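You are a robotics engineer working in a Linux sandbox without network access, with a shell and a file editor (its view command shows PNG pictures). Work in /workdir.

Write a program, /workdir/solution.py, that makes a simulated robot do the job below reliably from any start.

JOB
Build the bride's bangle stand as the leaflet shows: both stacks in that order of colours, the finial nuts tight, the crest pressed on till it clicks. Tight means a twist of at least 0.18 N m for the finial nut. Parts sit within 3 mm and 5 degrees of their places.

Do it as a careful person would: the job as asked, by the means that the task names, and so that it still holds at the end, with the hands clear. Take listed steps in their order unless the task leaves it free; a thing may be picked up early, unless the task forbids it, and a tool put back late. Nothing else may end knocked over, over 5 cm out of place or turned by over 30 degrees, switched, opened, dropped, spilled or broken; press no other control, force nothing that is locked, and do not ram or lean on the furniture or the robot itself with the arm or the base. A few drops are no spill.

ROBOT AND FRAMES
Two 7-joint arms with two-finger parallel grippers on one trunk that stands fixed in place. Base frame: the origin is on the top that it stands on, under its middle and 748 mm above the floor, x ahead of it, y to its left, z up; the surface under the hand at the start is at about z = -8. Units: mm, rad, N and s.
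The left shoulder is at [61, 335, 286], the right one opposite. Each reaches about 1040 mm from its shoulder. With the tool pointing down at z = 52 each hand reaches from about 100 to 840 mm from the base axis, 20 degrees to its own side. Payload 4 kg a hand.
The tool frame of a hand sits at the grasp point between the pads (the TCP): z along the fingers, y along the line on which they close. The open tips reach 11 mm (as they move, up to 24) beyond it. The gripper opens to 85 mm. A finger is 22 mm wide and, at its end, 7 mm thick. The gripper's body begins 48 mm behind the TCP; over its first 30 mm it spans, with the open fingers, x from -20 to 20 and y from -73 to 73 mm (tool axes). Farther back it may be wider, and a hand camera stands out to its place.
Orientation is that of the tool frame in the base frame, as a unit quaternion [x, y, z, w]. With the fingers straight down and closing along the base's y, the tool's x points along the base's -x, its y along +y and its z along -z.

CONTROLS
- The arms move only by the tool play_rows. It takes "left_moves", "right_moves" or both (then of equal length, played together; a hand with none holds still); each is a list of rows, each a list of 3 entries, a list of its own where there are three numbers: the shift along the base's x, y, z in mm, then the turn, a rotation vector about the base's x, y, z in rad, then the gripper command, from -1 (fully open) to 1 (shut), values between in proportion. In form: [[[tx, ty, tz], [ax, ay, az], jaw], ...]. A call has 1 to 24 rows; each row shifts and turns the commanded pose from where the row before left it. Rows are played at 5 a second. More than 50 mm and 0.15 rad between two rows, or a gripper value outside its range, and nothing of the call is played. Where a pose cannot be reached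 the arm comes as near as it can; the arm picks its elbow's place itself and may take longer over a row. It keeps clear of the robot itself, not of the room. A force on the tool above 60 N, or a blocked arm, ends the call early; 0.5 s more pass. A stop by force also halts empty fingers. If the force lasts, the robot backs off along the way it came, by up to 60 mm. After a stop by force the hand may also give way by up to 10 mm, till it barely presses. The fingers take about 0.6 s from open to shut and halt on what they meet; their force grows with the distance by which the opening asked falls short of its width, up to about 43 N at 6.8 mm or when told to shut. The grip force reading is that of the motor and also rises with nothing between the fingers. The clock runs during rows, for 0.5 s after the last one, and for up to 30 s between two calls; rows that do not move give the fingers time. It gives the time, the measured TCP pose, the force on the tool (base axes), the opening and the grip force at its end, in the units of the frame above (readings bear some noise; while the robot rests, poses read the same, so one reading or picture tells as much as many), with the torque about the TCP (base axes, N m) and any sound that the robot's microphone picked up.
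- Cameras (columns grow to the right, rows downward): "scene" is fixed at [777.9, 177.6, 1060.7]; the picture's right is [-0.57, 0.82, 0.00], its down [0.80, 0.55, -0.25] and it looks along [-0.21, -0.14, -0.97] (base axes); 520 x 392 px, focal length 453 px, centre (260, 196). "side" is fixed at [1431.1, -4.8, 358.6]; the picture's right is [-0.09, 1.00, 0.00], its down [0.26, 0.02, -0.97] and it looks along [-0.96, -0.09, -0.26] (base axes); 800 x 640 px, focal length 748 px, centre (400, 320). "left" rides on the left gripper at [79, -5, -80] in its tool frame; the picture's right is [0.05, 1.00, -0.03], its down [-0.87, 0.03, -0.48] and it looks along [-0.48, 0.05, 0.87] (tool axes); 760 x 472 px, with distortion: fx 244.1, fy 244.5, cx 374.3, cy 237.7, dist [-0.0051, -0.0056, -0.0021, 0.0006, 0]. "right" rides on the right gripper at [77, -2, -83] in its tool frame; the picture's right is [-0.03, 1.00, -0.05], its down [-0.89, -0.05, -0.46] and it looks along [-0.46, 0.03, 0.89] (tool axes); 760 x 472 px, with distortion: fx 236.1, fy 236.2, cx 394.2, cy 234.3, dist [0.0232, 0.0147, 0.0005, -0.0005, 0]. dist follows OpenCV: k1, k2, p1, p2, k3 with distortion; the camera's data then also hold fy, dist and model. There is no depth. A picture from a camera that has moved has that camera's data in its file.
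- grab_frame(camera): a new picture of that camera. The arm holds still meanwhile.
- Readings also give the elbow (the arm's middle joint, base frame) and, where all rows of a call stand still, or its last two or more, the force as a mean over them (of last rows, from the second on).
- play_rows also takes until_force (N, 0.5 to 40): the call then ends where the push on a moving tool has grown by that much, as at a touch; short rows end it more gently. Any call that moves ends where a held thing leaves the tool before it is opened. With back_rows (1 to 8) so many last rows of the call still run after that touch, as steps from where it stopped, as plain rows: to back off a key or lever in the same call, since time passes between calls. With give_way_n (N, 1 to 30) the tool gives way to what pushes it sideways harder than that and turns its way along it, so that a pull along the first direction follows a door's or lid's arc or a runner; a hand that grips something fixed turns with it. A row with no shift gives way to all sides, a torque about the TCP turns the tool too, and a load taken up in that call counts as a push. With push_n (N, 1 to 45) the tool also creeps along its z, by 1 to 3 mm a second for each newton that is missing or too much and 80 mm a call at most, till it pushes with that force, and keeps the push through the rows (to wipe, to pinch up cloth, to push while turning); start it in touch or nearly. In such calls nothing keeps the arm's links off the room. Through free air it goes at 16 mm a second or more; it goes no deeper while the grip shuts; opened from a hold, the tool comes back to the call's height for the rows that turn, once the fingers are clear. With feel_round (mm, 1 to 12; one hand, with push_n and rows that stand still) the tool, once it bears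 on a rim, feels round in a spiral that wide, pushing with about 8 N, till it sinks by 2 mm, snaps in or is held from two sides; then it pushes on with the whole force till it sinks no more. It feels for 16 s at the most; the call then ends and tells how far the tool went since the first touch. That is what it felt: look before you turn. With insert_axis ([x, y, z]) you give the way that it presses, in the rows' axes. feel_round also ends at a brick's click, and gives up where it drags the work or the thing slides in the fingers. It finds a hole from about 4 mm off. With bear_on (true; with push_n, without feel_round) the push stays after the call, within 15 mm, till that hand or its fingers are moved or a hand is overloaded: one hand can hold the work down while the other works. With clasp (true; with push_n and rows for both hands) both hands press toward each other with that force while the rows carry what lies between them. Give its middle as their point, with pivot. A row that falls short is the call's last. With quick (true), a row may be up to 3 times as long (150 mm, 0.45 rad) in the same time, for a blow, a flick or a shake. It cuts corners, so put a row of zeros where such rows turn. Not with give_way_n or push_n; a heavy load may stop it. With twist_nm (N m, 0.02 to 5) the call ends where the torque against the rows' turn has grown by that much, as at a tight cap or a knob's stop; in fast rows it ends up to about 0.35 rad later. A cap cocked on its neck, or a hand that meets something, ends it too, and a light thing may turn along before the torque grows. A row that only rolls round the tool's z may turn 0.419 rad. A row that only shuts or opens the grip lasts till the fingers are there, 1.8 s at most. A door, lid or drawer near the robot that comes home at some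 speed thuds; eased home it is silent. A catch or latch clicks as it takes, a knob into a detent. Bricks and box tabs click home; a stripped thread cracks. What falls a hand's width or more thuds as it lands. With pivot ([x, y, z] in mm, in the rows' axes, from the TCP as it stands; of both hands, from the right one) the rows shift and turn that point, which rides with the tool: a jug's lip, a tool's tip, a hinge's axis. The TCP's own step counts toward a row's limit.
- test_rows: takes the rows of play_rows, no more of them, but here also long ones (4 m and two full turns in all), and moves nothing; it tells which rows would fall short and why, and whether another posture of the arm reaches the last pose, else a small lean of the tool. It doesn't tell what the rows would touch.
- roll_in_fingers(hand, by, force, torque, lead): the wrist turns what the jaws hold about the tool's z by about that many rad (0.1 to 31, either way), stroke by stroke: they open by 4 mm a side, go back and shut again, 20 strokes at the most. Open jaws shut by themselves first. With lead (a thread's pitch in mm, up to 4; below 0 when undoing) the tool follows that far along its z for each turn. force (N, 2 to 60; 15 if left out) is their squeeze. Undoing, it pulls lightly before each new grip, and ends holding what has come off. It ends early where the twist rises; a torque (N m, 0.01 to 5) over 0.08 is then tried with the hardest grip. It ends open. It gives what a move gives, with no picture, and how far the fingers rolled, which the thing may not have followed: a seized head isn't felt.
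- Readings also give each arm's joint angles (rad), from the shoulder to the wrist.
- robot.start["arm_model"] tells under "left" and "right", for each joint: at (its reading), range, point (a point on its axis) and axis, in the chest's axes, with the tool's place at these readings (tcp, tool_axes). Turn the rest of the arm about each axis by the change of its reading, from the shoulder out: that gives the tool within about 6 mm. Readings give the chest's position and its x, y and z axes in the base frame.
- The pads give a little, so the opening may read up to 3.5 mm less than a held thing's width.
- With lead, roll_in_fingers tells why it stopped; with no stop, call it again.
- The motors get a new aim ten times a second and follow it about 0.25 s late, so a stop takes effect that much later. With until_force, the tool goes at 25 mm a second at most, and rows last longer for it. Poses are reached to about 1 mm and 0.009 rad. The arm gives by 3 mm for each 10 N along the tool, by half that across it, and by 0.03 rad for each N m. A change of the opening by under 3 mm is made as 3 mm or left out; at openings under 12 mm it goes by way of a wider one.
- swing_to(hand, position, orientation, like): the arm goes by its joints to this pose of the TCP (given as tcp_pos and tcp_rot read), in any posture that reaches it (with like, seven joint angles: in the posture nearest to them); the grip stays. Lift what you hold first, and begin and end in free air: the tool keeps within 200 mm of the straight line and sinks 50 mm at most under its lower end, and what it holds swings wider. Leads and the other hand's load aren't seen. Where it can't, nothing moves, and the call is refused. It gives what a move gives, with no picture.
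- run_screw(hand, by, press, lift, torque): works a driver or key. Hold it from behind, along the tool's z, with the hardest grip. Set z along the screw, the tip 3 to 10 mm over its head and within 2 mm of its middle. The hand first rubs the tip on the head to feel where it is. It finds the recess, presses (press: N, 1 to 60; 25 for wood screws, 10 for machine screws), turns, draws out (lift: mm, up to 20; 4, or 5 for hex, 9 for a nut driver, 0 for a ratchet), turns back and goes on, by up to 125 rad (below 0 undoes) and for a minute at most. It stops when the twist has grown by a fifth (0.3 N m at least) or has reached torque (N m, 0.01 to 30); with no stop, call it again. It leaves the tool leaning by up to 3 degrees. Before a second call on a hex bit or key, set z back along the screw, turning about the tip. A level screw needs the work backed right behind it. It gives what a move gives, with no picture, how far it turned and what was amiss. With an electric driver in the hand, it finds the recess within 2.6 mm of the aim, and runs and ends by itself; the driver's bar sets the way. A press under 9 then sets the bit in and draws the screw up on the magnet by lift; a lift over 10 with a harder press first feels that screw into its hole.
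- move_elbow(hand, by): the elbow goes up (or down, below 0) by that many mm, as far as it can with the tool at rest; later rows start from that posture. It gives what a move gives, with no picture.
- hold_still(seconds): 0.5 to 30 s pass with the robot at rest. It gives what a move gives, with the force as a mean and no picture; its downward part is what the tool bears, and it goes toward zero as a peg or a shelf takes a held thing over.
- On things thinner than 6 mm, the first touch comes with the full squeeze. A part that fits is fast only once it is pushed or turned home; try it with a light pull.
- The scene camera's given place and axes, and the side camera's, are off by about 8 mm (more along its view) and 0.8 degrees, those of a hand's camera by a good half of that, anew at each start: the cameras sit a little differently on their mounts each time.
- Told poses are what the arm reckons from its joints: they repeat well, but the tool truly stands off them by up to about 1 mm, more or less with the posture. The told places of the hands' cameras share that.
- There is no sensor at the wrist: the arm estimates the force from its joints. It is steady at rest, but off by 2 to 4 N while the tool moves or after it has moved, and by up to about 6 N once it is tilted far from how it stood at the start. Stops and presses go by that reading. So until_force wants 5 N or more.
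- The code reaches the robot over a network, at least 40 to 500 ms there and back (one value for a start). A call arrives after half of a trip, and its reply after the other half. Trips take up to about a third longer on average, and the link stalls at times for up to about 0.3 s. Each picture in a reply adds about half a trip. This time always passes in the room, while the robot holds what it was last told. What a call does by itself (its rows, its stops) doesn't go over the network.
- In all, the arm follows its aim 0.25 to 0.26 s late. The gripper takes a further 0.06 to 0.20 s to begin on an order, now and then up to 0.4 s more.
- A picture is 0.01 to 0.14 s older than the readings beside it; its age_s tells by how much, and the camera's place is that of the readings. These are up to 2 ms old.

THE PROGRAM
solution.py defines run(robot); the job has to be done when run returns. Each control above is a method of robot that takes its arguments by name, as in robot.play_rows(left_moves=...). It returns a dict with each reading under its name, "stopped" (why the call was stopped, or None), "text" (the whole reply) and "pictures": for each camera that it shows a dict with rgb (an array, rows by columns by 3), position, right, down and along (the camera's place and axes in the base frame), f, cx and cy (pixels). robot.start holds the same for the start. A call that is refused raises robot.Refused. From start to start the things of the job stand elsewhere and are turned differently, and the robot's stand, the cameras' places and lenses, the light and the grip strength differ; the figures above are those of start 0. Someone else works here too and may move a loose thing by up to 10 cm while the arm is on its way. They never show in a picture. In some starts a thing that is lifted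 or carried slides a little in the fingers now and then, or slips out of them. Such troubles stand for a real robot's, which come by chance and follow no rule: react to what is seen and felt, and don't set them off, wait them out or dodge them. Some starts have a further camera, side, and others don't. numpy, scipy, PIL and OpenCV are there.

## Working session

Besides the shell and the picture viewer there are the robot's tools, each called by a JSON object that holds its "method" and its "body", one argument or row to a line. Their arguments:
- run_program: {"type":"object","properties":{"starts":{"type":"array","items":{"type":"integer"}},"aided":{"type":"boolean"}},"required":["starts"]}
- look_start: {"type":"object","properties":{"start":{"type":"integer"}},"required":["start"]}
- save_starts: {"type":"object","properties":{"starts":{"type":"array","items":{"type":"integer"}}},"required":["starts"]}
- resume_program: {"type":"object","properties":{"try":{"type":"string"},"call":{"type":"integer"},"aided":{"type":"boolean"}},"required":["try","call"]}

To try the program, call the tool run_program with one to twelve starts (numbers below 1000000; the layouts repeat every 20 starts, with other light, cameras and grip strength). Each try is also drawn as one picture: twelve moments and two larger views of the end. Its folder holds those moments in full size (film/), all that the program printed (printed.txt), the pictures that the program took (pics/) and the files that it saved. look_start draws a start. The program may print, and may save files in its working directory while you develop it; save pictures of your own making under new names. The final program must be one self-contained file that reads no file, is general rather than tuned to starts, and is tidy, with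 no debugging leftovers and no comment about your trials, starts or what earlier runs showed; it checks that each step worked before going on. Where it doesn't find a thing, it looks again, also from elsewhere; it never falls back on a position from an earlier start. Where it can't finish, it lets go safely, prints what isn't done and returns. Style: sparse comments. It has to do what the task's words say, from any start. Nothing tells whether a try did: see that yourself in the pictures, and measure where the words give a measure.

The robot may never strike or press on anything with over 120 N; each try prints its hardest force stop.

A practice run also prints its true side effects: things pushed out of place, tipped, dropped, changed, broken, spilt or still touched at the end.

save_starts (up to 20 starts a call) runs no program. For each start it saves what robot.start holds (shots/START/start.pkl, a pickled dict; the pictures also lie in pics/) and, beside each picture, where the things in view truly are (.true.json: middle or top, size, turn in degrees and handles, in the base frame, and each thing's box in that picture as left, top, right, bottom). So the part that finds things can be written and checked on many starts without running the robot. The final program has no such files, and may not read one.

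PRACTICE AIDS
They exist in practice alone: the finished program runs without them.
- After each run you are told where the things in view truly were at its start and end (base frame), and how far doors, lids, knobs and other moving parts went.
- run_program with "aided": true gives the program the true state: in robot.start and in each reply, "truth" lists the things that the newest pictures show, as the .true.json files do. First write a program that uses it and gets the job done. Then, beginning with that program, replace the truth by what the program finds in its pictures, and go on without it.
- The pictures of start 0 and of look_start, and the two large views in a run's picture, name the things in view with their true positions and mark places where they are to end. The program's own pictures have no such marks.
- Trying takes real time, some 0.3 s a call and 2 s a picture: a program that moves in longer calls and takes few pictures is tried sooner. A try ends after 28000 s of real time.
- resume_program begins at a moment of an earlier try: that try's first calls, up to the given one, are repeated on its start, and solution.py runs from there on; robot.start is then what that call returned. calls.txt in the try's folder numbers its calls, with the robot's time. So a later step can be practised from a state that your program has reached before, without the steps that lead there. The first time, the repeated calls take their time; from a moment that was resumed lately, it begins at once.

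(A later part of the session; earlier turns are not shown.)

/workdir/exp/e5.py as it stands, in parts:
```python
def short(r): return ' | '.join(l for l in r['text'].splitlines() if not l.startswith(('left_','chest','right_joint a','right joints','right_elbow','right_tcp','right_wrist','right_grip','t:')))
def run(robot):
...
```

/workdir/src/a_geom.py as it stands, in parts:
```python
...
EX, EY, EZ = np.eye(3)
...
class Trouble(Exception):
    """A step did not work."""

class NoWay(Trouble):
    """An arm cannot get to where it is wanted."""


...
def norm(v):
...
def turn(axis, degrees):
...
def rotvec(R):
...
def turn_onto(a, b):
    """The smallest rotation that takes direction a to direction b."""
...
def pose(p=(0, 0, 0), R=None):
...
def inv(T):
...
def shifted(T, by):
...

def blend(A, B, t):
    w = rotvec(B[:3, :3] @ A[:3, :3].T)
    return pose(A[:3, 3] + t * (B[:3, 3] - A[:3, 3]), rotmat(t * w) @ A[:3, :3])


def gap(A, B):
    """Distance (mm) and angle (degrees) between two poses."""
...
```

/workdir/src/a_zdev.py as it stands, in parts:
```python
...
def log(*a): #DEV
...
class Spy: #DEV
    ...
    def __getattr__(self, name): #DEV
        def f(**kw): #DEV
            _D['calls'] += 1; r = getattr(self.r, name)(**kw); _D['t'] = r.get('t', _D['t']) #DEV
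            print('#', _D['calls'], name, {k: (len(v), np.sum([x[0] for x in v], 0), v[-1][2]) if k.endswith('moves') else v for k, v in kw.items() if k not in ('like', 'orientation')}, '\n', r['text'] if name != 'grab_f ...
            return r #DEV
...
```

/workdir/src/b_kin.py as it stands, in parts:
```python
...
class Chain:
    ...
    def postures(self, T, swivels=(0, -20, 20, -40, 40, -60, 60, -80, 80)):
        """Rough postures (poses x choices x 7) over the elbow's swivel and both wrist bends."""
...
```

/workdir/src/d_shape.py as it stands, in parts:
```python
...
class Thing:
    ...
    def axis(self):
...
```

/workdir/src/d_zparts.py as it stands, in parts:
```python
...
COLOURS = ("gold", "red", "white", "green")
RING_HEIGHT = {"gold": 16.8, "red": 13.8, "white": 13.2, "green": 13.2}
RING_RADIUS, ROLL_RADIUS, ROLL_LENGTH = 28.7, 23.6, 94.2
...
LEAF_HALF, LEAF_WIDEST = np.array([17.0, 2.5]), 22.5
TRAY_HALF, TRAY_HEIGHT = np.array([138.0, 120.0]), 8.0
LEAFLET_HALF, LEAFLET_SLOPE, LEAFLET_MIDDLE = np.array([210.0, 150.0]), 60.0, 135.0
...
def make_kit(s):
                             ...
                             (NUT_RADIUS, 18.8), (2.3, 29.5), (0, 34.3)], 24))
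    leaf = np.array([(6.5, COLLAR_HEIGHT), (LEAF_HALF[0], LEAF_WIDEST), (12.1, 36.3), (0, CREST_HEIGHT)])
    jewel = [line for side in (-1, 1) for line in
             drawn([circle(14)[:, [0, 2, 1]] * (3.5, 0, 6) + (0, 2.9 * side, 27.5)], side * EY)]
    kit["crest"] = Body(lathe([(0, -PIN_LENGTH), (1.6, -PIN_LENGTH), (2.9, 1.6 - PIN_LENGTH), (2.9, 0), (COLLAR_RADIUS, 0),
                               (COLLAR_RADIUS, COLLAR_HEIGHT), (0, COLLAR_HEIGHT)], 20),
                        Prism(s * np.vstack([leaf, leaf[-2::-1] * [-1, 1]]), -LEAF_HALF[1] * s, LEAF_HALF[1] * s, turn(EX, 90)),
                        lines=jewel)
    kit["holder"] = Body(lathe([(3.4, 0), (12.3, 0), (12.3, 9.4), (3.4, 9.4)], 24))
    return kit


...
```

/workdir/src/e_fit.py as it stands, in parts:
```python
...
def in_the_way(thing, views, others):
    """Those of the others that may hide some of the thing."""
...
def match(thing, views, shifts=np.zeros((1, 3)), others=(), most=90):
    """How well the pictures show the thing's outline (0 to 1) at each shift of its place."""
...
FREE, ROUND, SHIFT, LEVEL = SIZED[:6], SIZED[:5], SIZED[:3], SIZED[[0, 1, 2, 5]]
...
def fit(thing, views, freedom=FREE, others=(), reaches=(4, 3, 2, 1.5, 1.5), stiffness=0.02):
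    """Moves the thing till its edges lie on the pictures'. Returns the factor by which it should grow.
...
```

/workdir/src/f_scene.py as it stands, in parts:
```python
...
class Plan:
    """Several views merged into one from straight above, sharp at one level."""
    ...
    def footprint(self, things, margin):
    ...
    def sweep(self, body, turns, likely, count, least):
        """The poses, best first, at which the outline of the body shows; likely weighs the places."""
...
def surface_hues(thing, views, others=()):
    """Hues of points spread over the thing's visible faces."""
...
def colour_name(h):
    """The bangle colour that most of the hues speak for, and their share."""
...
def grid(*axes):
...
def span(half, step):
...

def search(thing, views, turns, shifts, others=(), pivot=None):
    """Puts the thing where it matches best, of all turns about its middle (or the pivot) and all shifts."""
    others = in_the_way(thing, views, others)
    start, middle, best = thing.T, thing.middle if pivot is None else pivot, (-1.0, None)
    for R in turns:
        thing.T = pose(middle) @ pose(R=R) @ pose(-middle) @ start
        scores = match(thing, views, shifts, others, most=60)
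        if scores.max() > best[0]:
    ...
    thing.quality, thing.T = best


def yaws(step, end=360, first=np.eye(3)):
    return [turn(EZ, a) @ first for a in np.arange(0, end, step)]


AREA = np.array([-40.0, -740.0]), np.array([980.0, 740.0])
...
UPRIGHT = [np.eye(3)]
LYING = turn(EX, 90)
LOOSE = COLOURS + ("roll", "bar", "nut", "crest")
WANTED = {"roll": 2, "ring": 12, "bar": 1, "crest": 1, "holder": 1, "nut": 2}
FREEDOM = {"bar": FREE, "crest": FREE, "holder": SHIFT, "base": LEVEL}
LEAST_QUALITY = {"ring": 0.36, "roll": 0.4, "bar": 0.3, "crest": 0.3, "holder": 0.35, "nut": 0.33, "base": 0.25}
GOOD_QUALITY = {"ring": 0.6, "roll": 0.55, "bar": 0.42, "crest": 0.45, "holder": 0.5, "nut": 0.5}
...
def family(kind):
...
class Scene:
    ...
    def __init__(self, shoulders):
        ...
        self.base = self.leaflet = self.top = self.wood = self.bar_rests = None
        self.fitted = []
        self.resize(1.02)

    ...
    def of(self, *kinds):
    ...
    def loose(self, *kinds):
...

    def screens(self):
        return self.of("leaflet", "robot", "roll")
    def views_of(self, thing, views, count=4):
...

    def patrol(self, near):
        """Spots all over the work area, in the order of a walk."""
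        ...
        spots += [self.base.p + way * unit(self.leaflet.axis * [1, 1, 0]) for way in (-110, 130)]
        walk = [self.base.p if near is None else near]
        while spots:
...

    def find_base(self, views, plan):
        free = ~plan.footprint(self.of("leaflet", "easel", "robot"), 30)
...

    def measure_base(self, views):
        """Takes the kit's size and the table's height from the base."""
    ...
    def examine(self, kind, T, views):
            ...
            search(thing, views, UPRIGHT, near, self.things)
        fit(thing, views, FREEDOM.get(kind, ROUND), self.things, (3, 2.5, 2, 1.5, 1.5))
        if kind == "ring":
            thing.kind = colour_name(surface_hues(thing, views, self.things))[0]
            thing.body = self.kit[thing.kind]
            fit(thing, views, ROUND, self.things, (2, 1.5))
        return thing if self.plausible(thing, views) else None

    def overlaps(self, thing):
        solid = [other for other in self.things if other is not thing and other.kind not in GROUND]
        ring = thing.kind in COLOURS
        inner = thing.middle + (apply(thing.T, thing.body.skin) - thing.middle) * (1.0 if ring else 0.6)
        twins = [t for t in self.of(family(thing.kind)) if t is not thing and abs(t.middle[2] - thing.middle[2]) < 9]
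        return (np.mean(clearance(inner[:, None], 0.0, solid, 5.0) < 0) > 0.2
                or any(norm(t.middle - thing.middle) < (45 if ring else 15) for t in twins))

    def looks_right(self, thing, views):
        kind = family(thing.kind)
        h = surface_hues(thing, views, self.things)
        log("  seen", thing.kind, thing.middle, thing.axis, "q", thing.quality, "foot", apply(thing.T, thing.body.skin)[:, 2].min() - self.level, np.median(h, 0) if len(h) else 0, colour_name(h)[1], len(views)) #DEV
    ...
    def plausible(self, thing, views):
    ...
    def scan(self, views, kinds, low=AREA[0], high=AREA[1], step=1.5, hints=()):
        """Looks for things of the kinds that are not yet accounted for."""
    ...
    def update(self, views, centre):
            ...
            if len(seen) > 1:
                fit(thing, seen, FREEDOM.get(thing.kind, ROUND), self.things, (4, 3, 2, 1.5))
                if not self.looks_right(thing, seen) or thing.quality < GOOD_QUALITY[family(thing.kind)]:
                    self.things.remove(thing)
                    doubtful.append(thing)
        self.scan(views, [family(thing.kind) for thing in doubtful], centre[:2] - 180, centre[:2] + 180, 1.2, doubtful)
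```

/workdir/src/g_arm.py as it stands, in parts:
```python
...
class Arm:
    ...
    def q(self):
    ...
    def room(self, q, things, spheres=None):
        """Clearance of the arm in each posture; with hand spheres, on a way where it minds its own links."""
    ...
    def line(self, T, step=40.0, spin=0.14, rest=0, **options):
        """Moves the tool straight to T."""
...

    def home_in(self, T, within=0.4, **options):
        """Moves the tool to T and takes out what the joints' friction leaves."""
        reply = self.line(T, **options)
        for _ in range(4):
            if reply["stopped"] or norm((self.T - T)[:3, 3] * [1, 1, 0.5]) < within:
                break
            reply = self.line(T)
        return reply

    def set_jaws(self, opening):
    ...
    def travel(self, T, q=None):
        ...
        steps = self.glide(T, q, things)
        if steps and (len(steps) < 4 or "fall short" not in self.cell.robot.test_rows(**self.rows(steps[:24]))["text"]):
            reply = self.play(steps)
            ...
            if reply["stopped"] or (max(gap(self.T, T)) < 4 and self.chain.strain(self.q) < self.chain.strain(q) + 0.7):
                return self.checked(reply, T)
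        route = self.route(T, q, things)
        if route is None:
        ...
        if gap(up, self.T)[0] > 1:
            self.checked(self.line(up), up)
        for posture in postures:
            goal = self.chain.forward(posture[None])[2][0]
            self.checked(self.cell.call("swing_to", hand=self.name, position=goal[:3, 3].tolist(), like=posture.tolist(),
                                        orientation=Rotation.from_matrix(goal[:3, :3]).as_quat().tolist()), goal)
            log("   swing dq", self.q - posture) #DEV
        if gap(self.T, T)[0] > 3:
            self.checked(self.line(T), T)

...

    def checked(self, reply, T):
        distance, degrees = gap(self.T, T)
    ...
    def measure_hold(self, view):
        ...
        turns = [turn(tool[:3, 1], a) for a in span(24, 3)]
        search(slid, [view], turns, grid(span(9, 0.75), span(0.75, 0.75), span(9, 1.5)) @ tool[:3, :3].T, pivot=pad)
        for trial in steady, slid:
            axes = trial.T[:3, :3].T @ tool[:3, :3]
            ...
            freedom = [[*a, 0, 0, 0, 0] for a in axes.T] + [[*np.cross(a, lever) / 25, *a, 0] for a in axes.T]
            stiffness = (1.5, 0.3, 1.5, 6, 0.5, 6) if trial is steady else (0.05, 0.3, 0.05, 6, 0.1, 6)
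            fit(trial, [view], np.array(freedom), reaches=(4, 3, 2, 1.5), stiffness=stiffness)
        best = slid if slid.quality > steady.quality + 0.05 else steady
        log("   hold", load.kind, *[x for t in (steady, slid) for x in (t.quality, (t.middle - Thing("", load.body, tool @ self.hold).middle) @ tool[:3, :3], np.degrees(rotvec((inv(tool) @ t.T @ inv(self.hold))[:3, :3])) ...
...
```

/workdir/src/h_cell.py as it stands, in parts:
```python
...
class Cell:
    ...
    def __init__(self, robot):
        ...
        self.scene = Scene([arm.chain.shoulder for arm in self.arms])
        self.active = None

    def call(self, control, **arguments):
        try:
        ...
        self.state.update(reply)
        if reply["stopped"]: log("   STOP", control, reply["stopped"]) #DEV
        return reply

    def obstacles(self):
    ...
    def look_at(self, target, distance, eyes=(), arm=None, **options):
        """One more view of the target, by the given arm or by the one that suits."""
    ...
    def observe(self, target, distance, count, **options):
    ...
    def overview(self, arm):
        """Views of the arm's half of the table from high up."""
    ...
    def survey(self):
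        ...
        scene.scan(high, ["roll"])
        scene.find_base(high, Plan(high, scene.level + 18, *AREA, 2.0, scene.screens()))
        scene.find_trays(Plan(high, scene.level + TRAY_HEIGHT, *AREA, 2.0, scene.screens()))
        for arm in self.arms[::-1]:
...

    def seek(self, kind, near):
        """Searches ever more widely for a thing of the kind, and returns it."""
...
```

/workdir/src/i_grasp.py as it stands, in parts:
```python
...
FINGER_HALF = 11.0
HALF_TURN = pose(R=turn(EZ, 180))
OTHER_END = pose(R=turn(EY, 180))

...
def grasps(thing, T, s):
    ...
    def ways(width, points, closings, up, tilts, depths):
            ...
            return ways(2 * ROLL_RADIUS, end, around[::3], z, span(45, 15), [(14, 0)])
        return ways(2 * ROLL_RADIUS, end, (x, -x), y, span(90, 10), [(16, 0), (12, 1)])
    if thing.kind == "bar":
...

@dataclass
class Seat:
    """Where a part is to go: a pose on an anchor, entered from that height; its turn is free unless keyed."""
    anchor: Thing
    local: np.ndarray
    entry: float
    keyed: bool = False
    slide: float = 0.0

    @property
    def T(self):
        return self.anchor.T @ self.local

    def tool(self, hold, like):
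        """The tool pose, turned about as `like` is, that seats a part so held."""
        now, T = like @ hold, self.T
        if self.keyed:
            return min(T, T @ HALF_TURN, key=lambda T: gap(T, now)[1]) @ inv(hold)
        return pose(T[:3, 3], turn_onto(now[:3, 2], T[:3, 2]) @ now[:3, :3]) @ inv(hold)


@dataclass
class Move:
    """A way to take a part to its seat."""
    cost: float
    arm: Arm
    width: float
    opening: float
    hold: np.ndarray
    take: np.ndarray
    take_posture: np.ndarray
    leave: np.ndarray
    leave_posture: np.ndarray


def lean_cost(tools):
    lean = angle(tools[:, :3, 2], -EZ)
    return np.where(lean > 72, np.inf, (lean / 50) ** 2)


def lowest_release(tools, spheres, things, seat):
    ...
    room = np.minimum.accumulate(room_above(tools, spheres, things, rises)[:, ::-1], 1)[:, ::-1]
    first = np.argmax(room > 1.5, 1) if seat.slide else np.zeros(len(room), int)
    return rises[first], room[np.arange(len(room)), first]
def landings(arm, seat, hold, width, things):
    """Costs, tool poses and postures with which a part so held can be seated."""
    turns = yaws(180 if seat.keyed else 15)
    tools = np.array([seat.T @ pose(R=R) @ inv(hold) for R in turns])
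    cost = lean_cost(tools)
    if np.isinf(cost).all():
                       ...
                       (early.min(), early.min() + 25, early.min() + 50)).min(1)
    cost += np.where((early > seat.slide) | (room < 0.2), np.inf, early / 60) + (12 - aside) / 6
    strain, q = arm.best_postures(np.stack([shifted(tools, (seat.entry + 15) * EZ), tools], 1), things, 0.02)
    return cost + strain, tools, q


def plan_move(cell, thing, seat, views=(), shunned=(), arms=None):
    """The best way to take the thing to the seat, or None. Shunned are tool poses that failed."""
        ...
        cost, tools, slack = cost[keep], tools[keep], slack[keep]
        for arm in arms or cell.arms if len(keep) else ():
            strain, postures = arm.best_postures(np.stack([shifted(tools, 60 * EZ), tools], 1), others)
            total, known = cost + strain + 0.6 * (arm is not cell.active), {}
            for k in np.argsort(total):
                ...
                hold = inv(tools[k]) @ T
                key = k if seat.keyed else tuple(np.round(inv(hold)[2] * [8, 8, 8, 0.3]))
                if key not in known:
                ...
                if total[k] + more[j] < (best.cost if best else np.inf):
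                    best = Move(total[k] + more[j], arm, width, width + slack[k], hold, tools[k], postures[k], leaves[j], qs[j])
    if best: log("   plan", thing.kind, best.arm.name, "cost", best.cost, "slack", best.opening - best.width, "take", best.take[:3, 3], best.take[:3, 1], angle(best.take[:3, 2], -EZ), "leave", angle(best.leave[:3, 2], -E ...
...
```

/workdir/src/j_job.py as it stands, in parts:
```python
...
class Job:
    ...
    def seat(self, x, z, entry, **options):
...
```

```bash
cd /workdir && grep -v "glide\|swing dq" runs/011_start22/log.txt | cut -c1-420 | sed 's/right_//g'; python3 ov.py 011_start22 crest 0 400 40 320
```

```text
[297 0s 1r]    plan crest right cost 6.33 slack 15.0 take [ 334.17 -290.26   18.01] [-0.36 -0.93  0.03] 38.15 leave 60.0 q [-0.05  0.76  0.    1.83 -0.19  1.2  -0.2 ] [-0.64  1.12 -0.39  1.46 -0.29  1.45  2.56]
[302 368s 6r]   seen crest [ 324.1  -286.65   -0.69] [ 0.92 -0.37 -0.13] q 0.68 foot 2.18 [0.24 0.93 4.91] 0.83 2
[302 368s 6r]    plan crest right cost 5.2 slack 15.0 take [ 334.73 -290.7    17.27] [-0.37 -0.93  0.01] 37.68 leave 60.0 q [-0.38  0.82 -0.49  1.84  0.09  1.17 -0.53] [-0.64  1.12 -0.39  1.47 -0.29  1.44  2.56]
[305 374s 10r]    grip crest 34.24 33.5 35.2 [0.47 0.2  0.33] [-1.1  0.3  0.8]
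[307 375s 12r]    hold crest 0.55 [-0.06 -0.28 -0.06] [-0.03 -0.07  0.04] 0.54 [-0.79 -0.29  0.82] [-0.07 -0.42  0.03] 
[311 382s 20r]    hold crest 0.55 [0.22 0.47 0.15] [-0.08  0.2  -0.01] 0.54 [ 3.56  1.05 -3.81] [-0.14  2.19 -0.02] 
[313 384s 23r]    hold crest 0.58 [-0.27 -0.04 -0.33] [-0.1   1.42 -0.12] 0.58 [-0.03 -0.02 -0.66] [-0.1   1.56 -0.1 ] 
[313 384s 23r]    holder [ 416.67 -305.05    3.04] 0.61
[319 389s 28r]    hold crest 0.58 [-0.24  0.19 -0.15] [-0.1  -0.16 -0.05] 0.57 [ 2.26  0.39 -3.15] [-0.15  0.86 -0.03] 
[320 391s 31r]    lower [0.4  0.53 1.92] [-1.3  1.5  1.9] 33.5
[320 391s 31r] left 1.92
[321 391s 31r]    hold crest 0.57 [-0.   -0.11  0.01] [-0.05  0.62 -0.01] 0.57 [ 1.53 -0.09 -1.74] [-0.05  1.39  0.  ] 
[324 394s 34r]    plan crest right cost 2.23 slack 15.0 take [ 417.3  -304.83   49.17] [ 0.5  -0.87 -0.01] 0.6 leave 0.0 q [-0.47  0.51 -0.72  2.08  0.49  0.73 -0.05] [ 0.47  0.55 -0.    1.54  0.    1.06 -0.74]
[329 400s 40r]   seen crest [ 416.4  -303.69   31.07] [-0.01  0.01  1.  ] q 0.6 foot 11.33 [0.25 0.7  4.5 ] 0.82 2
[329 400s 40r]   seen holder [ 417.02 -303.4     5.7 ] [0. 0. 1.] q 0.54 foot 9.38 [0.25 0.07 3.96] 0.02 2
[329 400s 40r]    plan crest right cost 2.42 slack 15.0 take [ 416.23 -303.61   46.22] [ 0.5  -0.87  0.01] 0.71 leave 0.0 q [-0.45  0.51 -0.72  2.1   0.53  0.71 -0.1 ] [ 0.47  0.55  0.    1.54  0.    1.06 -0.74]
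[332 405s 44r]    grip crest 5.04 5.6 42.8 [ 0.57  0.51 -0.32] [-2.4  1.   2.4]
[334 406s 46r]    hold crest 0.36 [-0.12 -0.07 -0.11] [0.   1.44 0.  ] 0.34 [-6.78 -0.21  7.37] [0.02 8.69 0.01] 
[338 410s 51r]    hold crest 0.3 [-0.03 -0.01 -0.02] [0.   0.43 0.  ] 0.29 [-5.97 -0.11  7.04] [0.01 5.48 0.  ] 
[340 411s 53r]    hold crest 0.31 [ 0.1  -0.1   0.09] [ 0.01 -0.54 -0.  ] 0.5 [-2.68 -0.71  3.47] [-0.01  2.54 -0.  ] SLID
[340 411s 53r]    base 0.47 [0.25 0.02 0.09] 0.05
[342 412s 55r]    hold crest 0.28 [-0.12  0.01 -0.11] [-0.02 -0.    0.  ] 0.3 [-0.59 -0.16  1.2 ] [ 0.01 -0.11  0.  ] 
[343 415s 61r]    STOP play_rows stopped in row 9 (right hand): the force on the tool changed by as much as was asked; the commanded pose now lies on the row's line, as far along as the tool got
[343 415s 61r]    lower [-0.62  0.23  2.26] [-2.3  1.2  1.9] 5.6
[343 415s 61r] left 2.26
[344 415s 62r]    hold crest 0.44 [-0.03 -0.05 -0.02] [-0.   -0.21 -0.  ] 0.47 [-3.76  0.02  0.5 ] [ -0.   -15.49  -0.  ] 
[345 417s 69r] 8 [-0.82  0.63 -2.14] left_mean force: [-0.01, -0.54, -0.72] | left_ft_torque: [0.26, -0.05, -0.1] | left_width: 66.7 | mean force: [-2.4, -0.02, 5.25] | ft_torque: [0.01, -0.05, -0.11] | width: 5.6
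[346 417s 69r]    hold crest 0.35 [-0.04 -0.05 -0.02] [-0.   -0.72 -0.  ] 0.41 [-0.89 -0.1  -1.73] [  0.01 -12.14  -0.  ] SLID
[347 419s 76r] 15 [-0.82  0.83 -3.04] left_mean force: [0.02, -0.52, -0.75] | left_ft_torque: [0.25, -0.03, -0.1] | left_width: 66.7 | mean force: [-3.33, -1.59, 13.46] | ft_torque: [0.01, -0.15, -0.14] | width: 5.6
[348 419s 77r]    hold crest 0.23 [-0.04 -0.68 -0.02] [0.03 0.12 0.02] 0.35 [-9.58 -0.08  9.56] [ 0.02 10.25  0.  ] SLID
[349 421s 84r] 22 [-0.72  1.03 -3.14] left_mean force: [0.0, -0.49, -0.77] | left_ft_torque: [0.26, -0.05, -0.1] | left_width: 66.7 | mean force: [-4.92, -2.74, 20.9] | ft_torque: [-0.01, -0.08, -0.14] | width: 5.6
[350 421s 85r]    hold crest 0.28 [-0.01 -0.09 -0.  ] [ 0.01 -0.07  0.  ] 0.3 [-3.32 -0.03  7.62] [ 0.01 -8.57 -0.  ] 
[351 423s 92r] 30 [-1.72  1.33 -4.94] left_mean force: [-0.01, -0.47, -0.76] | left_ft_torque: [0.27, -0.04, -0.09] | left_width: 66.7 | mean force: [-7.86, -3.98, 27.84] | ft_torque: [-0.25, -0.05, -0.09] | width: 5.6 | heard: snap
[352 423s 93r]    hold crest 0.38 [-0.34 -0.16 -0.43] [ 0.02 -1.34  0.01] 0.43 [-2.02  0.02 -0.26] [-0.    3.54 -0.  ] SLID
[353 425s 99r] 38 [-1.62  1.53 -4.94] left_mean force: [-0.04, -0.51, -0.75] | left_ft_torque: [0.27, -0.03, -0.1] | left_width: 66.7 | mean force: [-9.78, -5.5, 37.71] | ft_torque: [-0.29, 0.13, -0.09] | width: 5.6
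[354 425s 100r]    hold crest 0.41 [0.09 0.02 0.13] [-0.    0.15 -0.  ] 0.37 [-1.69 -0.04  6.29] [  0.01 -10.76   0.  ] 
[355 427s 106r] 45 [-1.62  1.63 -5.74] left_mean force: [-0.06, -0.54, -0.71] | left_ft_torque: [0.25, -0.05, -0.1] | left_width: 66.7 | mean force: [-10.5, -6.09, 43.83] | ft_torque: [-0.34, 0.2, -0.06] | width: 5.6
[356 427s 107r]    hold crest 0.43 [-0.17 -0.04 -0.25] [ 0.01 -0.71  0.  ] 0.32 [-0.43  0.   -0.46] [-0.    0.41  0.  ] 
[358 430s 114r] Traceback (most recent call last):
  File "solution.py", line 2214, in run
    job.release(arm,50); job.confirm(arm,crest,seat)
    ~~~~~~~~~~~^^^^^^^^
  File "solution.py", line 2115, in release
    arm.checked(arm.line(up, step=18), up)
    ~~~~~~~~~~~^^^^^^^^^^^^^^^^^^^^^^^^^^^
  File "solution.py", line 1637, in checked
    raise NoWay(f"the {self.name} arm fell short")
<run_path>.NoWay: the right arm fell short

1.0070821207948133
```

View /workdir/v/a.png

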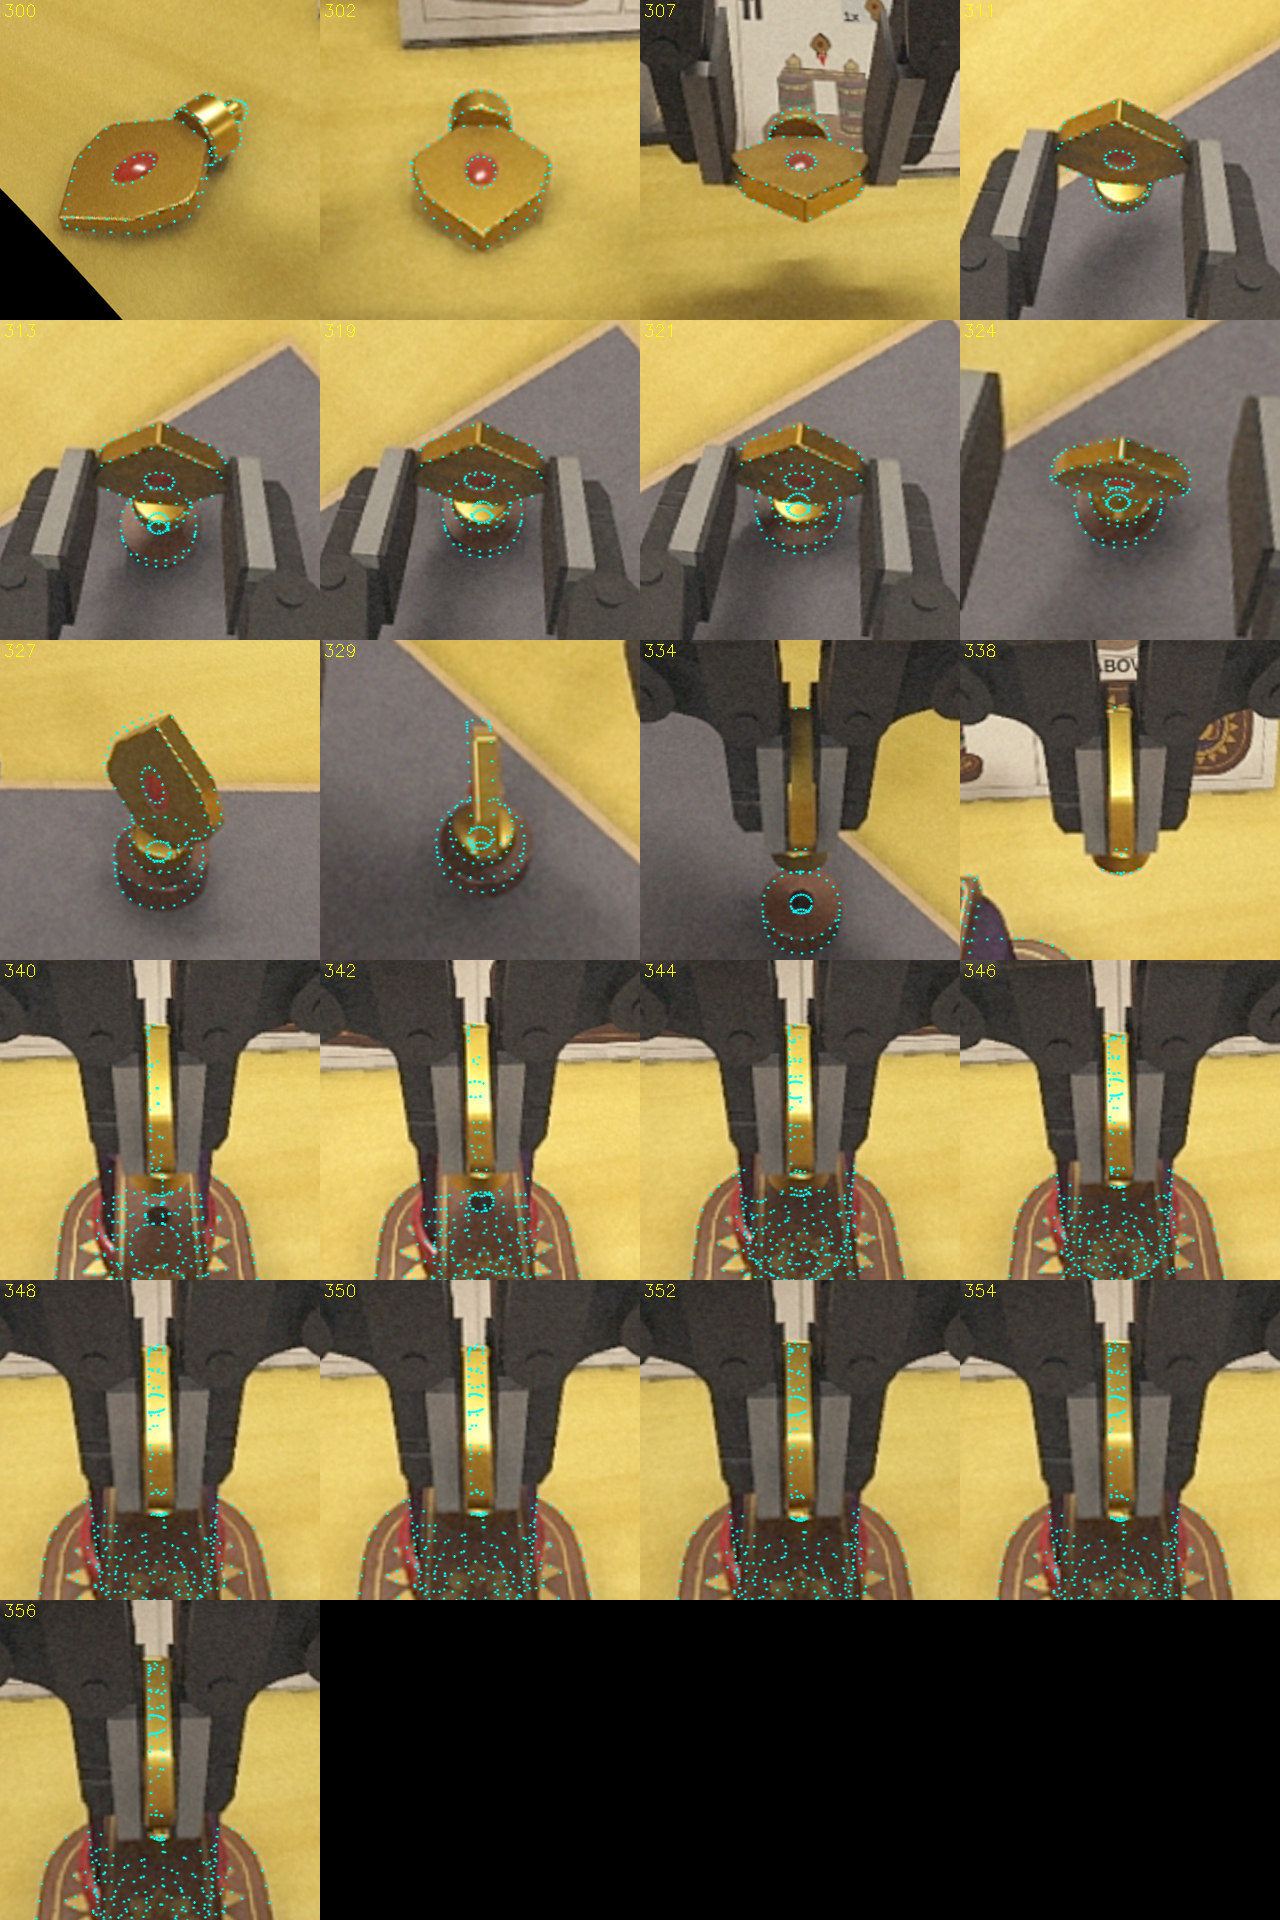

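```bash
cd /workdir && cat > rep.py <<'E'
# rep.py RUN lo hi : compact replies
import sys,re
run,lo,hi=sys.argv[1],int(sys.argv[2]),int(sys.argv[3])
for b in open(f'/workdir/runs/{run}/replies.txt').read().split('# ')[1:]:
    L=b.splitlines(); n=int(L[0].split()[0])
    if not lo<=n<=hi or 'grab_frame' in L[0] or ('test_rows' in L[0] and 'fall short' not in b): continue
    h='left' if "left" in L[0] else 'right'; o='right' if h=='left' else 'left'
    keep=[l.strip().replace(h+'_','') for l in L[1:] if not l.startswith((o,'chest')) and not any(k in l for k in ('_joint a','elbow:','tcp_rot','joints allow','mean force'))]
    print(re.sub(r'(\.\d\d)\d+',r'\1',L[0].replace('array','').replace('_moves','').replace('play_rows ','')),'=>',' '.join(keep)[:330])
E
python3 rep.py 011_start22 314 323; python3 rep.py 011_start22 341 358;  python3 rep.py 006_start23 189 191
```

```text
314 {'right': (1, ([ 0.2 , -1.13, -6.56]), 0.38)}  => t: 385.8 tcp_pos: [426.8, -321.4, 54.1] wrist_force: [-0.1, 4.2, -0.3] ft_torque: [-0.31, -0.15, 0.27] width: 33.5 grip_force: 34.6
315 {'right': (1, ([-0.5 , -0.23,  0.24]), 0.38)}  => t: 386.6 tcp_pos: [425.7, -321.3, 54.8] wrist_force: [0.1, 0.4, -0.8] ft_torque: [0.01, -0.02, 0.06] width: 33.5 grip_force: 35.2
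316 {'right': (1, ([ 0.6 , -0.33, -0.46]), 0.38)}  => t: 387.4 tcp_pos: [425.8, -321.3, 54.6] wrist_force: [-1.3, 1.0, -3.0] ft_torque: [0.21, 0.04, -0.09] width: 33.5 grip_force: 35.3
317 {'right': (1, ([ 0.5 , -0.33, -0.26]), 0.38)}  => t: 388.1 tcp_pos: [427.0, -321.7, 53.2] wrist_force: [-0.8, -0.1, -2.3] ft_torque: [0.21, 0.01, -0.09] width: 33.5 grip_force: 34.4
318 {'right': (1, ([-0.7 ,  0.07,  1.14]), 0.38)}  => t: 388.9 tcp_pos: [425.8, -322.3, 54.8] wrist_force: [1.3, 1.4, -2.3] ft_torque: [0.0, 0.15, 0.18] width: 33.5 grip_force: 35.2
320 {'right': (7, ([  0.5 ,   0.67, -12.92]), 0.38), 'until_force': 7.0}  => t: 391.0 tcp_pos: [426.7, -321.1, 43.8] wrist_force: [-1.3, 1.5, 1.9] ft_torque: [0.07, -0.02, -0.05] width: 33.5 grip_force: 35.2
322 {'right': (1, ([0., 0., 0.]), -0.02)}  => t: 392.3 tcp_pos: [426.8, -321.0, 42.5] wrist_force: [-1.5, 1.2, -1.2] ft_torque: [0.03, -0.13, -0.09] width: 43.7 grip_force: 0.2
323 {'right': (3, ([ 0.,  0., 50.]), -0.02)}  => t: 393.5 tcp_pos: [426.8, -321.2, 92.8] wrist_force: [-0.1, 1.9, -2.4] ft_torque: [0.11, 0.08, 0.05] width: 43.7 grip_force: 0.0
341 {'right': (1, ([ 3.62, -1.93, -5.5 ]), 1.0)}  => t: 412.5 tcp_pos: [502.2, -108.1, 165.9] wrist_force: [0.5, 2.2, -0.6] ft_torque: [-0.29, 0.13, 0.04] width: 5.6 grip_force: 42.6
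343 {'right': (9, ([  0.32,   0.17, -12.56]), 1.0), 'until_force': 7.0}  => t: 415.4 tcp_pos: [501.9, -107.7, 155.6] wrist_force: [-2.3, 1.2, 1.9] ft_torque: [-0.18, -0.18, 0.0] width: 5.6 grip_force: 43.0 stopped in row 9 (right hand): the force on the tool changed by as much as was asked; the commanded pose now lies on the row's line, as far along as the tool got
345 {'right': (6, ([0., 0., 0.]), 1.0), 'push_n': 8}  => t: 417.3 tcp_pos: [501.7, -107.3, 151.2] wrist_force: [-2.9, -1.0, 8.5] ft_torque: [0.01, -0.05, -0.11] width: 5.6 grip_force: 43.2
347 {'right': (6, ([0., 0., 0.]), 1.0), 'push_n': 15}  => t: 419.2 tcp_pos: [501.7, -107.1, 150.3] wrist_force: [-3.3, -1.7, 14.5] ft_torque: [0.01, -0.15, -0.14] width: 5.6 grip_force: 43.1
349 {'right': (6, ([0., 0., 0.]), 1.0), 'push_n': 22}  => t: 421.1 tcp_pos: [501.8, -106.9, 150.2] wrist_force: [-5.1, -2.9, 21.8] ft_torque: [-0.01, -0.08, -0.14] width: 5.6 grip_force: 42.5
351 {'right': (6, ([0., 0., 0.]), 1.0), 'push_n': 30}  => t: 423.1 tcp_pos: [500.8, -106.6, 148.4] wrist_force: [-7.9, -4.1, 29.7] ft_torque: [-0.25, -0.05, -0.09] width: 5.6 grip_force: 42.9 heard: snap
353 {'right': (6, ([0., 0., 0.]), 1.0), 'push_n': 38}  => t: 425.0 tcp_pos: [500.9, -106.4, 148.4] wrist_force: [-9.9, -5.6, 38.9] ft_torque: [-0.29, 0.13, -0.09] width: 5.6 grip_force: 42.1
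355 {'right': (6, ([0., 0., 0.]), 1.0), 'push_n': 45}  => t: 426.9 tcp_pos: [500.9, -106.3, 147.6] wrist_force: [-9.5, -5.4, 44.3] ft_torque: [-0.34, 0.2, -0.06] width: 5.6 grip_force: 42.7
357 {'right': (1, ([0., 0., 0.]), 0.63)}  => t: 428.6 tcp_pos: [500.6, -106.0, 147.5] wrist_force: [-2.2, 2.4, -0.4] ft_torque: [-0.36, -0.1, -0.06] width: 16.1 grip_force: 0.0
358 {'right': (3, ([ 0.,  0., 50.]), 0.63)}  => t: 429.7 tcp_pos: [500.0, -107.0, 173.6] wrist_force: [-1.6, 1.8, -0.9] ft_torque: [-0.29, -0.02, 0.0] width: 16.1 grip_force: 0.0
189 {'left': (1, ([ 0.34, -0.22,  0.2 ]), -0.19)}  => t: 317.6 tcp_pos: [384.6, 170.8, 152.6] wrist_force: [-0.7, 0.0, 1.9] ft_torque: [0.04, -0.2, 0.12] width: 59.2 grip_force: 35.0
190 {'left': (17, ([  0.24,  -0.12, -82.71]), -0.19), 'until_force': 7.0}  => t: 322.2 tcp_pos: [384.2, 170.9, 75.5] wrist_force: [1.0, 0.1, 3.7] ft_torque: [0.05, 0.03, 0.02] width: 59.2 grip_force: 35.2 stopped in row 17 (left hand): the force on the tool changed by as much as was asked; the commanded pose now lies on the row's line, as far along as the tool got
191 {'left': (1, ([0., 0., 0.]), -0.62)}  => t: 323.5 tcp_pos: [384.3, 170.9, 75.5] wrist_force: [1.4, -0.2, 3.0] ft_torque: [0.08, 0.05, 0.01] width: 69.9 grip_force: 0.1
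```

```bash
cd /workdir && grep -h "heard" runs/006_*/replies.txt runs/011*/replies.txt | sort | uniq -c; python3 - <<'E'
def sub(p,*pairs):
    s=open(p).read()
    for a,b in zip(pairs[::2],pairs[1::2]):
        assert s.count(a)==1,(p,a,s.count(a)); s=s.replace(a,b)
    open(p,'w').write(s)
open('sub.py','w').write('''def sub(p,*pairs):
    p='/workdir/src/'+p; s=open(p).read()
    for a,b in zip(pairs[::2],pairs[1::2]):
        assert s.count(a)==1,(p,a,s.count(a)); s=s.replace(a,b)
    open(p,'w').write(s)
def cut(p,a,b,new):
    p='/workdir/src/'+p; s=open(p).read(); assert s.count(a)==1,(a,s.count(a)); i=s.index(a); j=s.index(b,i+1) if b else len(s)
    open(p,'w').write(s[:i]+new+s[j:])
''')
E
git init -q . 2>/dev/null; printf 'runs\nshots\nv\npics\nstart0\n__pycache__\n' > .gitignore; git add -A >/dev/null 2>&1; git -c user.name=a -c user.email=a@b commit -qm a 2>&1 | tail -1
python3 - <<'E'
import sys; sys.path.insert(0,'/workdir')
from sub import *
sub('a_geom.py','''def blend(A, B, t):''','''def swung(T, R, pivot):
    return pose(pivot - R @ pivot, R) @ T


def blend(A, B, t):''')
cut('f_scene.py','def search(thing','def yaws(','''def search(thing, views, turns, shifts, others=(), pivot=None, doubt=0.0):
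    """Puts the thing where it matches best, of all turns about its middle (or the pivot) and all shifts.

    Doubt is what a millimetre of displacement counts against a match.
    """
    others = in_the_way(thing, views, others)
    start, pivot, best = thing.T, thing.middle if pivot is None else pivot, (-np.inf, None)
    for R in turns:
        thing.T = swung(start, R, pivot)
        scores = match(thing, views, shifts, others, most=60) - doubt * (norm(shifts) + 20 * norm(rotvec(R)))
        if scores.max() > best[0]:
            best = scores.max(), shifted(thing.T, shifts[scores.argmax()])
    thing.quality, thing.T = best


''')
sub('f_scene.py','''        self.fitted = []
''','''        self.fitted, self.missing = [], []
''','''        fit(thing, views, FREEDOM.get(kind, ROUND), self.things, (3, 2.5, 2, 1.5, 1.5))
        if kind == "ring":
            thing.kind = colour_name(surface_hues(thing, views, self.things))[0]
            thing.body = self.kit[thing.kind]
            fit(thing, views, ROUND, self.things, (2, 1.5))
        return thing if self.plausible(thing, views) else None
''','''        if kind == "ring":
            fit(thing, views, ROUND, self.things, (3, 2.5, 2))
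            thing.kind = colour_name(surface_hues(thing, views, self.things))[0]
            thing.body = self.kit[thing.kind]
        self.refit(thing, views, (3, 2.5, 2, 1.5))
        return thing if self.plausible(thing, views) else None

    def refit(self, thing, views, reaches):
        """Fits the thing freely, and takes it to stand level if that suits the views as well."""
        fit(thing, views, FREEDOM.get(thing.kind, ROUND), self.things, reaches)
        if abs(thing.axis[2]) > 0.95:
            free = thing.quality, thing.T
            thing.T = swung(thing.T, turn_onto(thing.axis, thing.axis * EZ), thing.middle)
            fit(thing, views, LEVEL if thing.kind in ("bar", "crest") else SHIFT, self.things, (2, 1.5))
            if thing.quality < free[0] - 0.025:
                thing.quality, thing.T = free
''','''                fit(thing, seen, FREEDOM.get(thing.kind, ROUND), self.things, (4, 3, 2, 1.5))
''','''                self.refit(thing, seen, (4, 3, 2, 1.5))
''','''        self.scan(views, [family(thing.kind) for thing in doubtful], centre[:2] - 180, centre[:2] + 180, 1.2, doubtful)
''','''        self.missing += self.recover(doubtful, views, centre, 180)

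    def recover(self, lost, views, centre, reach):
        """Looks for lost things round the centre, and returns those that it does not find."""
        known = len(self.things)
        self.scan(views, [family(thing.kind) for thing in lost], centre[:2] - reach, centre[:2] + reach, 1.2, lost)
        lost = list(lost)
        for found in self.things[known:]:
            alike = [thing for thing in lost if thing.kind == found.kind]
            if alike:
                lost.remove(min(alike, key=lambda thing: norm(thing.middle - found.middle)))
        return lost
''')
cut('f_scene.py','    def find_base(','    def measure_base','''    def locate_base(self, views, low=AREA[0], high=AREA[1]):
        plan = Plan(views, self.level + 18, low, high, 2.0, [t for t in self.screens() if t not in self.fitted])
        free = ~plan.footprint(self.of("leaflet", "easel", "robot"), 30)
        found = [Thing("base", self.kit["base"], T, berth=1.0) for T in plan.sweep(self.kit["base"], yaws(3, 180), free, 3, 0.1)]
        for base in found:
            base.T[2, 3] = self.level
            search(base, self.views_of(base, views, 6) or views, [turn(EZ, a) for a in span(3, 1)],
                   grid(span(5, 1.25), span(5, 1.25), [0] if self.base else span(9, 3)))
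        if not found:
            raise Trouble("the stand's base is not in sight")
        return max(found, key=lambda base: base.quality)

    def move_base(self, T):
        for thing in self.fitted:
            thing.T = T @ inv(self.base.T) @ thing.T
        self.base.T = T

    def follow_base(self, views, guess=None):
        """Refits the base with all that is on it; False if the views do not show it there."""
        before = self.base.T
        if guess:
            self.move_base(min(guess.T, guess.T @ HALF_TURN, key=lambda T: gap(T, before)[1]))
        others = [thing for thing in self.things if thing is not self.base]
        trial = Thing("base", self.base.body, self.base.T)
        search(trial, views, [turn(EZ, a) for a in span(4.5, 1.5)], grid(span(6, 1), span(6, 1), [0]), others)
        fit(trial, views, LEVEL, others, (3, 2, 1.5), (0.02, 0.02, 1.0, 0.02))
        log("   base", trial.quality, trial.p - before[:3, 3], gap(trial.T, before)[1]) #DEV
        found = trial.quality > LEAST_QUALITY["base"]
        self.move_base(trial.T if found else before)
        return found

''')
sub('f_scene.py','"base": 0.25}','"base": 0.3}','''LYING = turn(EX, 90)
''','''LYING = turn(EX, 90)
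HALF_TURN = pose(R=turn(EZ, 180))
''')
sub('i_grasp.py','''HALF_TURN = pose(R=turn(EZ, 180))
''','')
# arm
sub('g_arm.py','''    def home_in(self, T, within=0.4, **options):
        """Moves the tool to T and takes out what the joints' friction leaves."""
        reply = self.line(T, **options)
        for _ in range(4):
            if reply["stopped"] or norm((self.T - T)[:3, 3] * [1, 1, 0.5]) < within:
                break
            reply = self.line(T)
        return reply
''','''    def move(self, T, within=3.0, **options):
        """Moves the tool straight to T and takes out what the joints' friction leaves."""
        reply = self.line(T, **options)
        for _ in range(4):
            if reply["stopped"] or norm((self.T - T)[:3, 3] * [1, 1, 0.4]) < within:
                break
            reply = self.line(T, step=15)
        self.check(reply, T)

    def rise(self, by, step=18.0):
        self.move(shifted(self.T, by * EZ), step=step)
''','''                return self.checked(reply, T)
''','''                self.check(reply, T)
                return
''','self.checked(self.line(up), up)','self.move(up)','''            self.checked(self.cell.call("swing_to", hand=self.name, position=goal[:3, 3].tolist(), like=posture.tolist(),
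                                        orientation''','''            self.check(self.cell.call("swing_to", hand=self.name, position=goal[:3, 3].tolist(), like=posture.tolist(),
                                      orientation''','self.checked(self.line(T), T)','self.move(T)','def checked(','def check(','''arm fell short")
        return reply
''','''arm fell short")
''','''        search(slid, [view], turns, grid(span(9, 0.75), span(0.75, 0.75), span(9, 1.5)) @ tool[:3, :3].T, pivot=pad)
''','''        shifts = grid(span(9, 0.75), span(0.75, 0.75), span(9, 1.5)) @ tool[:3, :3].T
        search(slid, [view], turns, shifts, pivot=pad, doubt=0.008)
''','(0.05, 0.3, 0.05, 6, 0.1, 6)','(0.3, 0.3, 0.3, 6, 0.2, 6)','steady.quality + 0.05','steady.quality + 0.07')
# cell
sub('h_cell.py','''        self.active = None
''','''        self.active = None
        self.sounds = ""
''','''        if reply["stopped"]: log("   STOP", control, reply["stopped"]) #DEV
        return reply
''','''        self.sounds += " ".join(line for line in reply["text"].splitlines() if line.startswith("heard"))
        if reply["stopped"]: log("   STOP", control, reply["stopped"][:130]) #DEV
        if "heard" in reply["text"]: log("   HEARD", reply.get("heard")) #DEV
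        for arm in self.arms:
            if arm.load and arm.width < arm.opening + 2.5:
                lost, arm.load = arm.load, None
                lost.T = arm.T @ arm.hold
                self.scene.mislay(lost)
                raise Slipped(f"the {NAMES[lost.kind]} slipped out of the fingers")
        return reply
''','''        scene.find_base(high, Plan(high, scene.level + 18, *AREA, 2.0, scene.screens()))
''','''        scene.base = scene.locate_base(high)
        scene.things.append(scene.base)
        scene.measure_base(scene.views_of(scene.base, high, 8))
''')
cut('h_cell.py','    def seek(',None,'''    def track_base(self, views, arm):
        """Brings the base's place up to date, looking from farther off if it has been moved."""
        scene = self.scene
        if not scene.follow_base(views):
            middle = scene.base.p
            views = self.observe(middle + 20 * EZ, 300, 3, arm=arm, turns=[arm.T[:3, :3]], spread=(0, 45))
            if not scene.follow_base(views, scene.locate_base(views, middle[:2] - 260, middle[:2] + 260)):
                raise Trouble("the stand's base is not in sight")

    def seek_missing(self):
        """Looks round the places where things went missing."""
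        scene = self.scene
        while scene.missing:
            lost = scene.missing.pop()
            if len(scene.of(family(lost.kind))) < WANTED[family(lost.kind)]:
                middle = np.append(lost.middle[:2], scene.level + 10)
                left = scene.recover([lost], self.observe(middle, 240, 4), middle, 260)
                log("   sought", lost.kind, middle, "not found" if left else "found") #DEV

    def seek(self, kind):
        """Searches the whole table for a loose thing of the kind."""
        scene, views = self.scene, []
        for step in (lambda: [self.look_at(spot, 230, spread=(0, 20)) for spot in scene.patrol()],
                     lambda: [view for arm in self.arms for view in self.overview(arm)]):
            if not scene.loose(kind):
                log("   wide search", kind) #DEV
                views += step()
                scene.scan(views, [family(kind)])
        if not scene.loose(kind):
            raise Trouble(f"no loose {NAMES[kind]} is in sight")


''')
sub('f_scene.py','def patrol(self, near):','def patrol(self):','[self.base.p if near is None else near]','[self.base.p]','''    def screens(self):''','''    def mislay(self, thing):
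        self.things.remove(thing)
        self.missing.append(thing)

    def screens(self):''')
sub('a_geom.py','''class NoWay(Trouble):''','''class Slipped(Trouble):
    """A part has left the fingers."""


class NoWay(Trouble):''')
sub('d_zparts.py','''RING_HEIGHT = {''','''NAMES = {"roll": "velvet roll", "bar": "cross bar", "nut": "finial nut", "crest": "crest",
         **{colour: f"{colour} bangle" for colour in COLOURS}}
RING_HEIGHT = {''','(3.4, 0), (12.3, 0), (12.3, 9.4), (3.4, 9.4)','(3.4, 0), (12.3, 0), (12.3, HOLDER_HEIGHT), (3.4, HOLDER_HEIGHT)','''TRAY_HALF, TRAY''','''HOLDER_HEIGHT = 9.4
TRAY_HALF, TRAY''')
# grasps
sub('i_grasp.py','''        return ways(2 * ROLL_RADIUS, end, (x, -x), y, span(90, 10), [(16, 0), (12, 1)])''','''        return ways(2 * ROLL_RADIUS, end + [((0, 0, 13), 0.5), ((0, 0, 0), 1)], (x, -x), y, span(90, 10), [(16, 0), (11, 1.5)])''')
cut('i_grasp.py','''@dataclass
class Seat:''','def lean_cost','''@dataclass
class Seat:
    """Where a part is to go: a pose on an anchor, entered from that height.

    The part may be turned about the vertical by multiples of pitch (0: freely), and may slide the last stretch by itself.
    """
    anchor: Thing
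    local: np.ndarray
    entry: float
    pitch: float = 0.0
    slide: float = 0.0
    wound_up: bool = False

    @property
    def T(self):
        return self.anchor.T @ self.local

    def poses(self):
        return np.array([swung(self.T, R, self.T[:3, 3]) for R in yaws(self.pitch or 15)])

    def nearest(self, now):
        """The seated pose of a part that is turned most like it is now."""
        if self.pitch:
            return min(self.poses(), key=lambda T: gap(T, now)[1])
        return pose(self.T[:3, 3], turn_onto(now[:3, :3] @ self.T[2, :3], EZ) @ now[:3, :3])

    def tool(self, hold, like):
        return self.nearest(like @ hold) @ inv(hold)


@dataclass
class Move:
    """A way to take a part to its seat."""
    cost: float
    arm: Arm
    thing: Thing
    seat: Seat
    width: float
    opening: float
    hold: np.ndarray
    take: np.ndarray
    take_posture: np.ndarray
    leave: np.ndarray
    leave_posture: np.ndarray


''')
sub('i_grasp.py','''    turns = yaws(180 if seat.keyed else 15)
    tools = np.array([seat.T @ pose(R=R) @ inv(hold) for R in turns])
''','''    tools = seat.poses() @ inv(hold)
''','np.argmax(room > 1.5, 1)','np.argmax(room > np.minimum(room[:, rises <= seat.slide].max(1) - 0.3, 3)[:, None], 1)',
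'np.inf, early / 60)','np.inf, (early / 45) ** 3)','''    return cost + strain, tools, q''','''    return cost + strain + seat.wound_up * abs(q[:, 6] - 1.2), tools, q''',
'key = k if seat.keyed else tuple(np.round(inv(hold)[2] * [8, 8, 8, 0.3]))','key = k if seat.pitch else tuple(np.round((seat.T @ inv(hold))[2] * [8, 8, 8, 0.3]))',
'''                    best = Move(total[k] + more[j], arm, width, width + slack[k], hold, tools[k], postures[k], leaves[j], qs[j])''',
'''                    best = Move(total[k] + more[j], arm, thing, seat, width, width + slack[k], hold,
                                tools[k], postures[k], leaves[j], qs[j])''',
'''            total, known = cost + strain + 0.6 * (arm is not cell.active), {}''','''            stretch = max(norm(thing.p[:2] - arm.chain.shoulder[:2]) - 620, 0) / 130
            total, known = cost + strain + stretch + 0.6 * (arm is not cell.active), {}''','shunned=(), arms=None):','shunned=()):','for arm in arms or cell.arms if','for arm in cell.arms if')
E
grep -n "missing\|fitted" src/a_zdev.py | head
```

```text
      1 heard: snap
bash: line 167: git: command not found
17:def dump_scene(S): return dict(size=S.size, top=S.top, wood=S.wood, rests=S.bar_rests, things=[(t.kind, t.T, t.body.bounds.high, t.berth, t.quality, t in S.fitted) for t in S.things]) #DEV
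19:    S.things = [t for t in S.things if t.kind in ('table', 'robot')]; S.resize(d['size']); S.top = d['top']; S.wood = d.get('wood'); S.bar_rests = d.get('rests'); S.fitted = [] #DEV
20:    for kind, T, high, berth, q, fitted in d['things']: #DEV
24:        t = Thing(kind, body, T, berth, q); S.things.append(t); S.fitted += [t] * fitted #DEV
```

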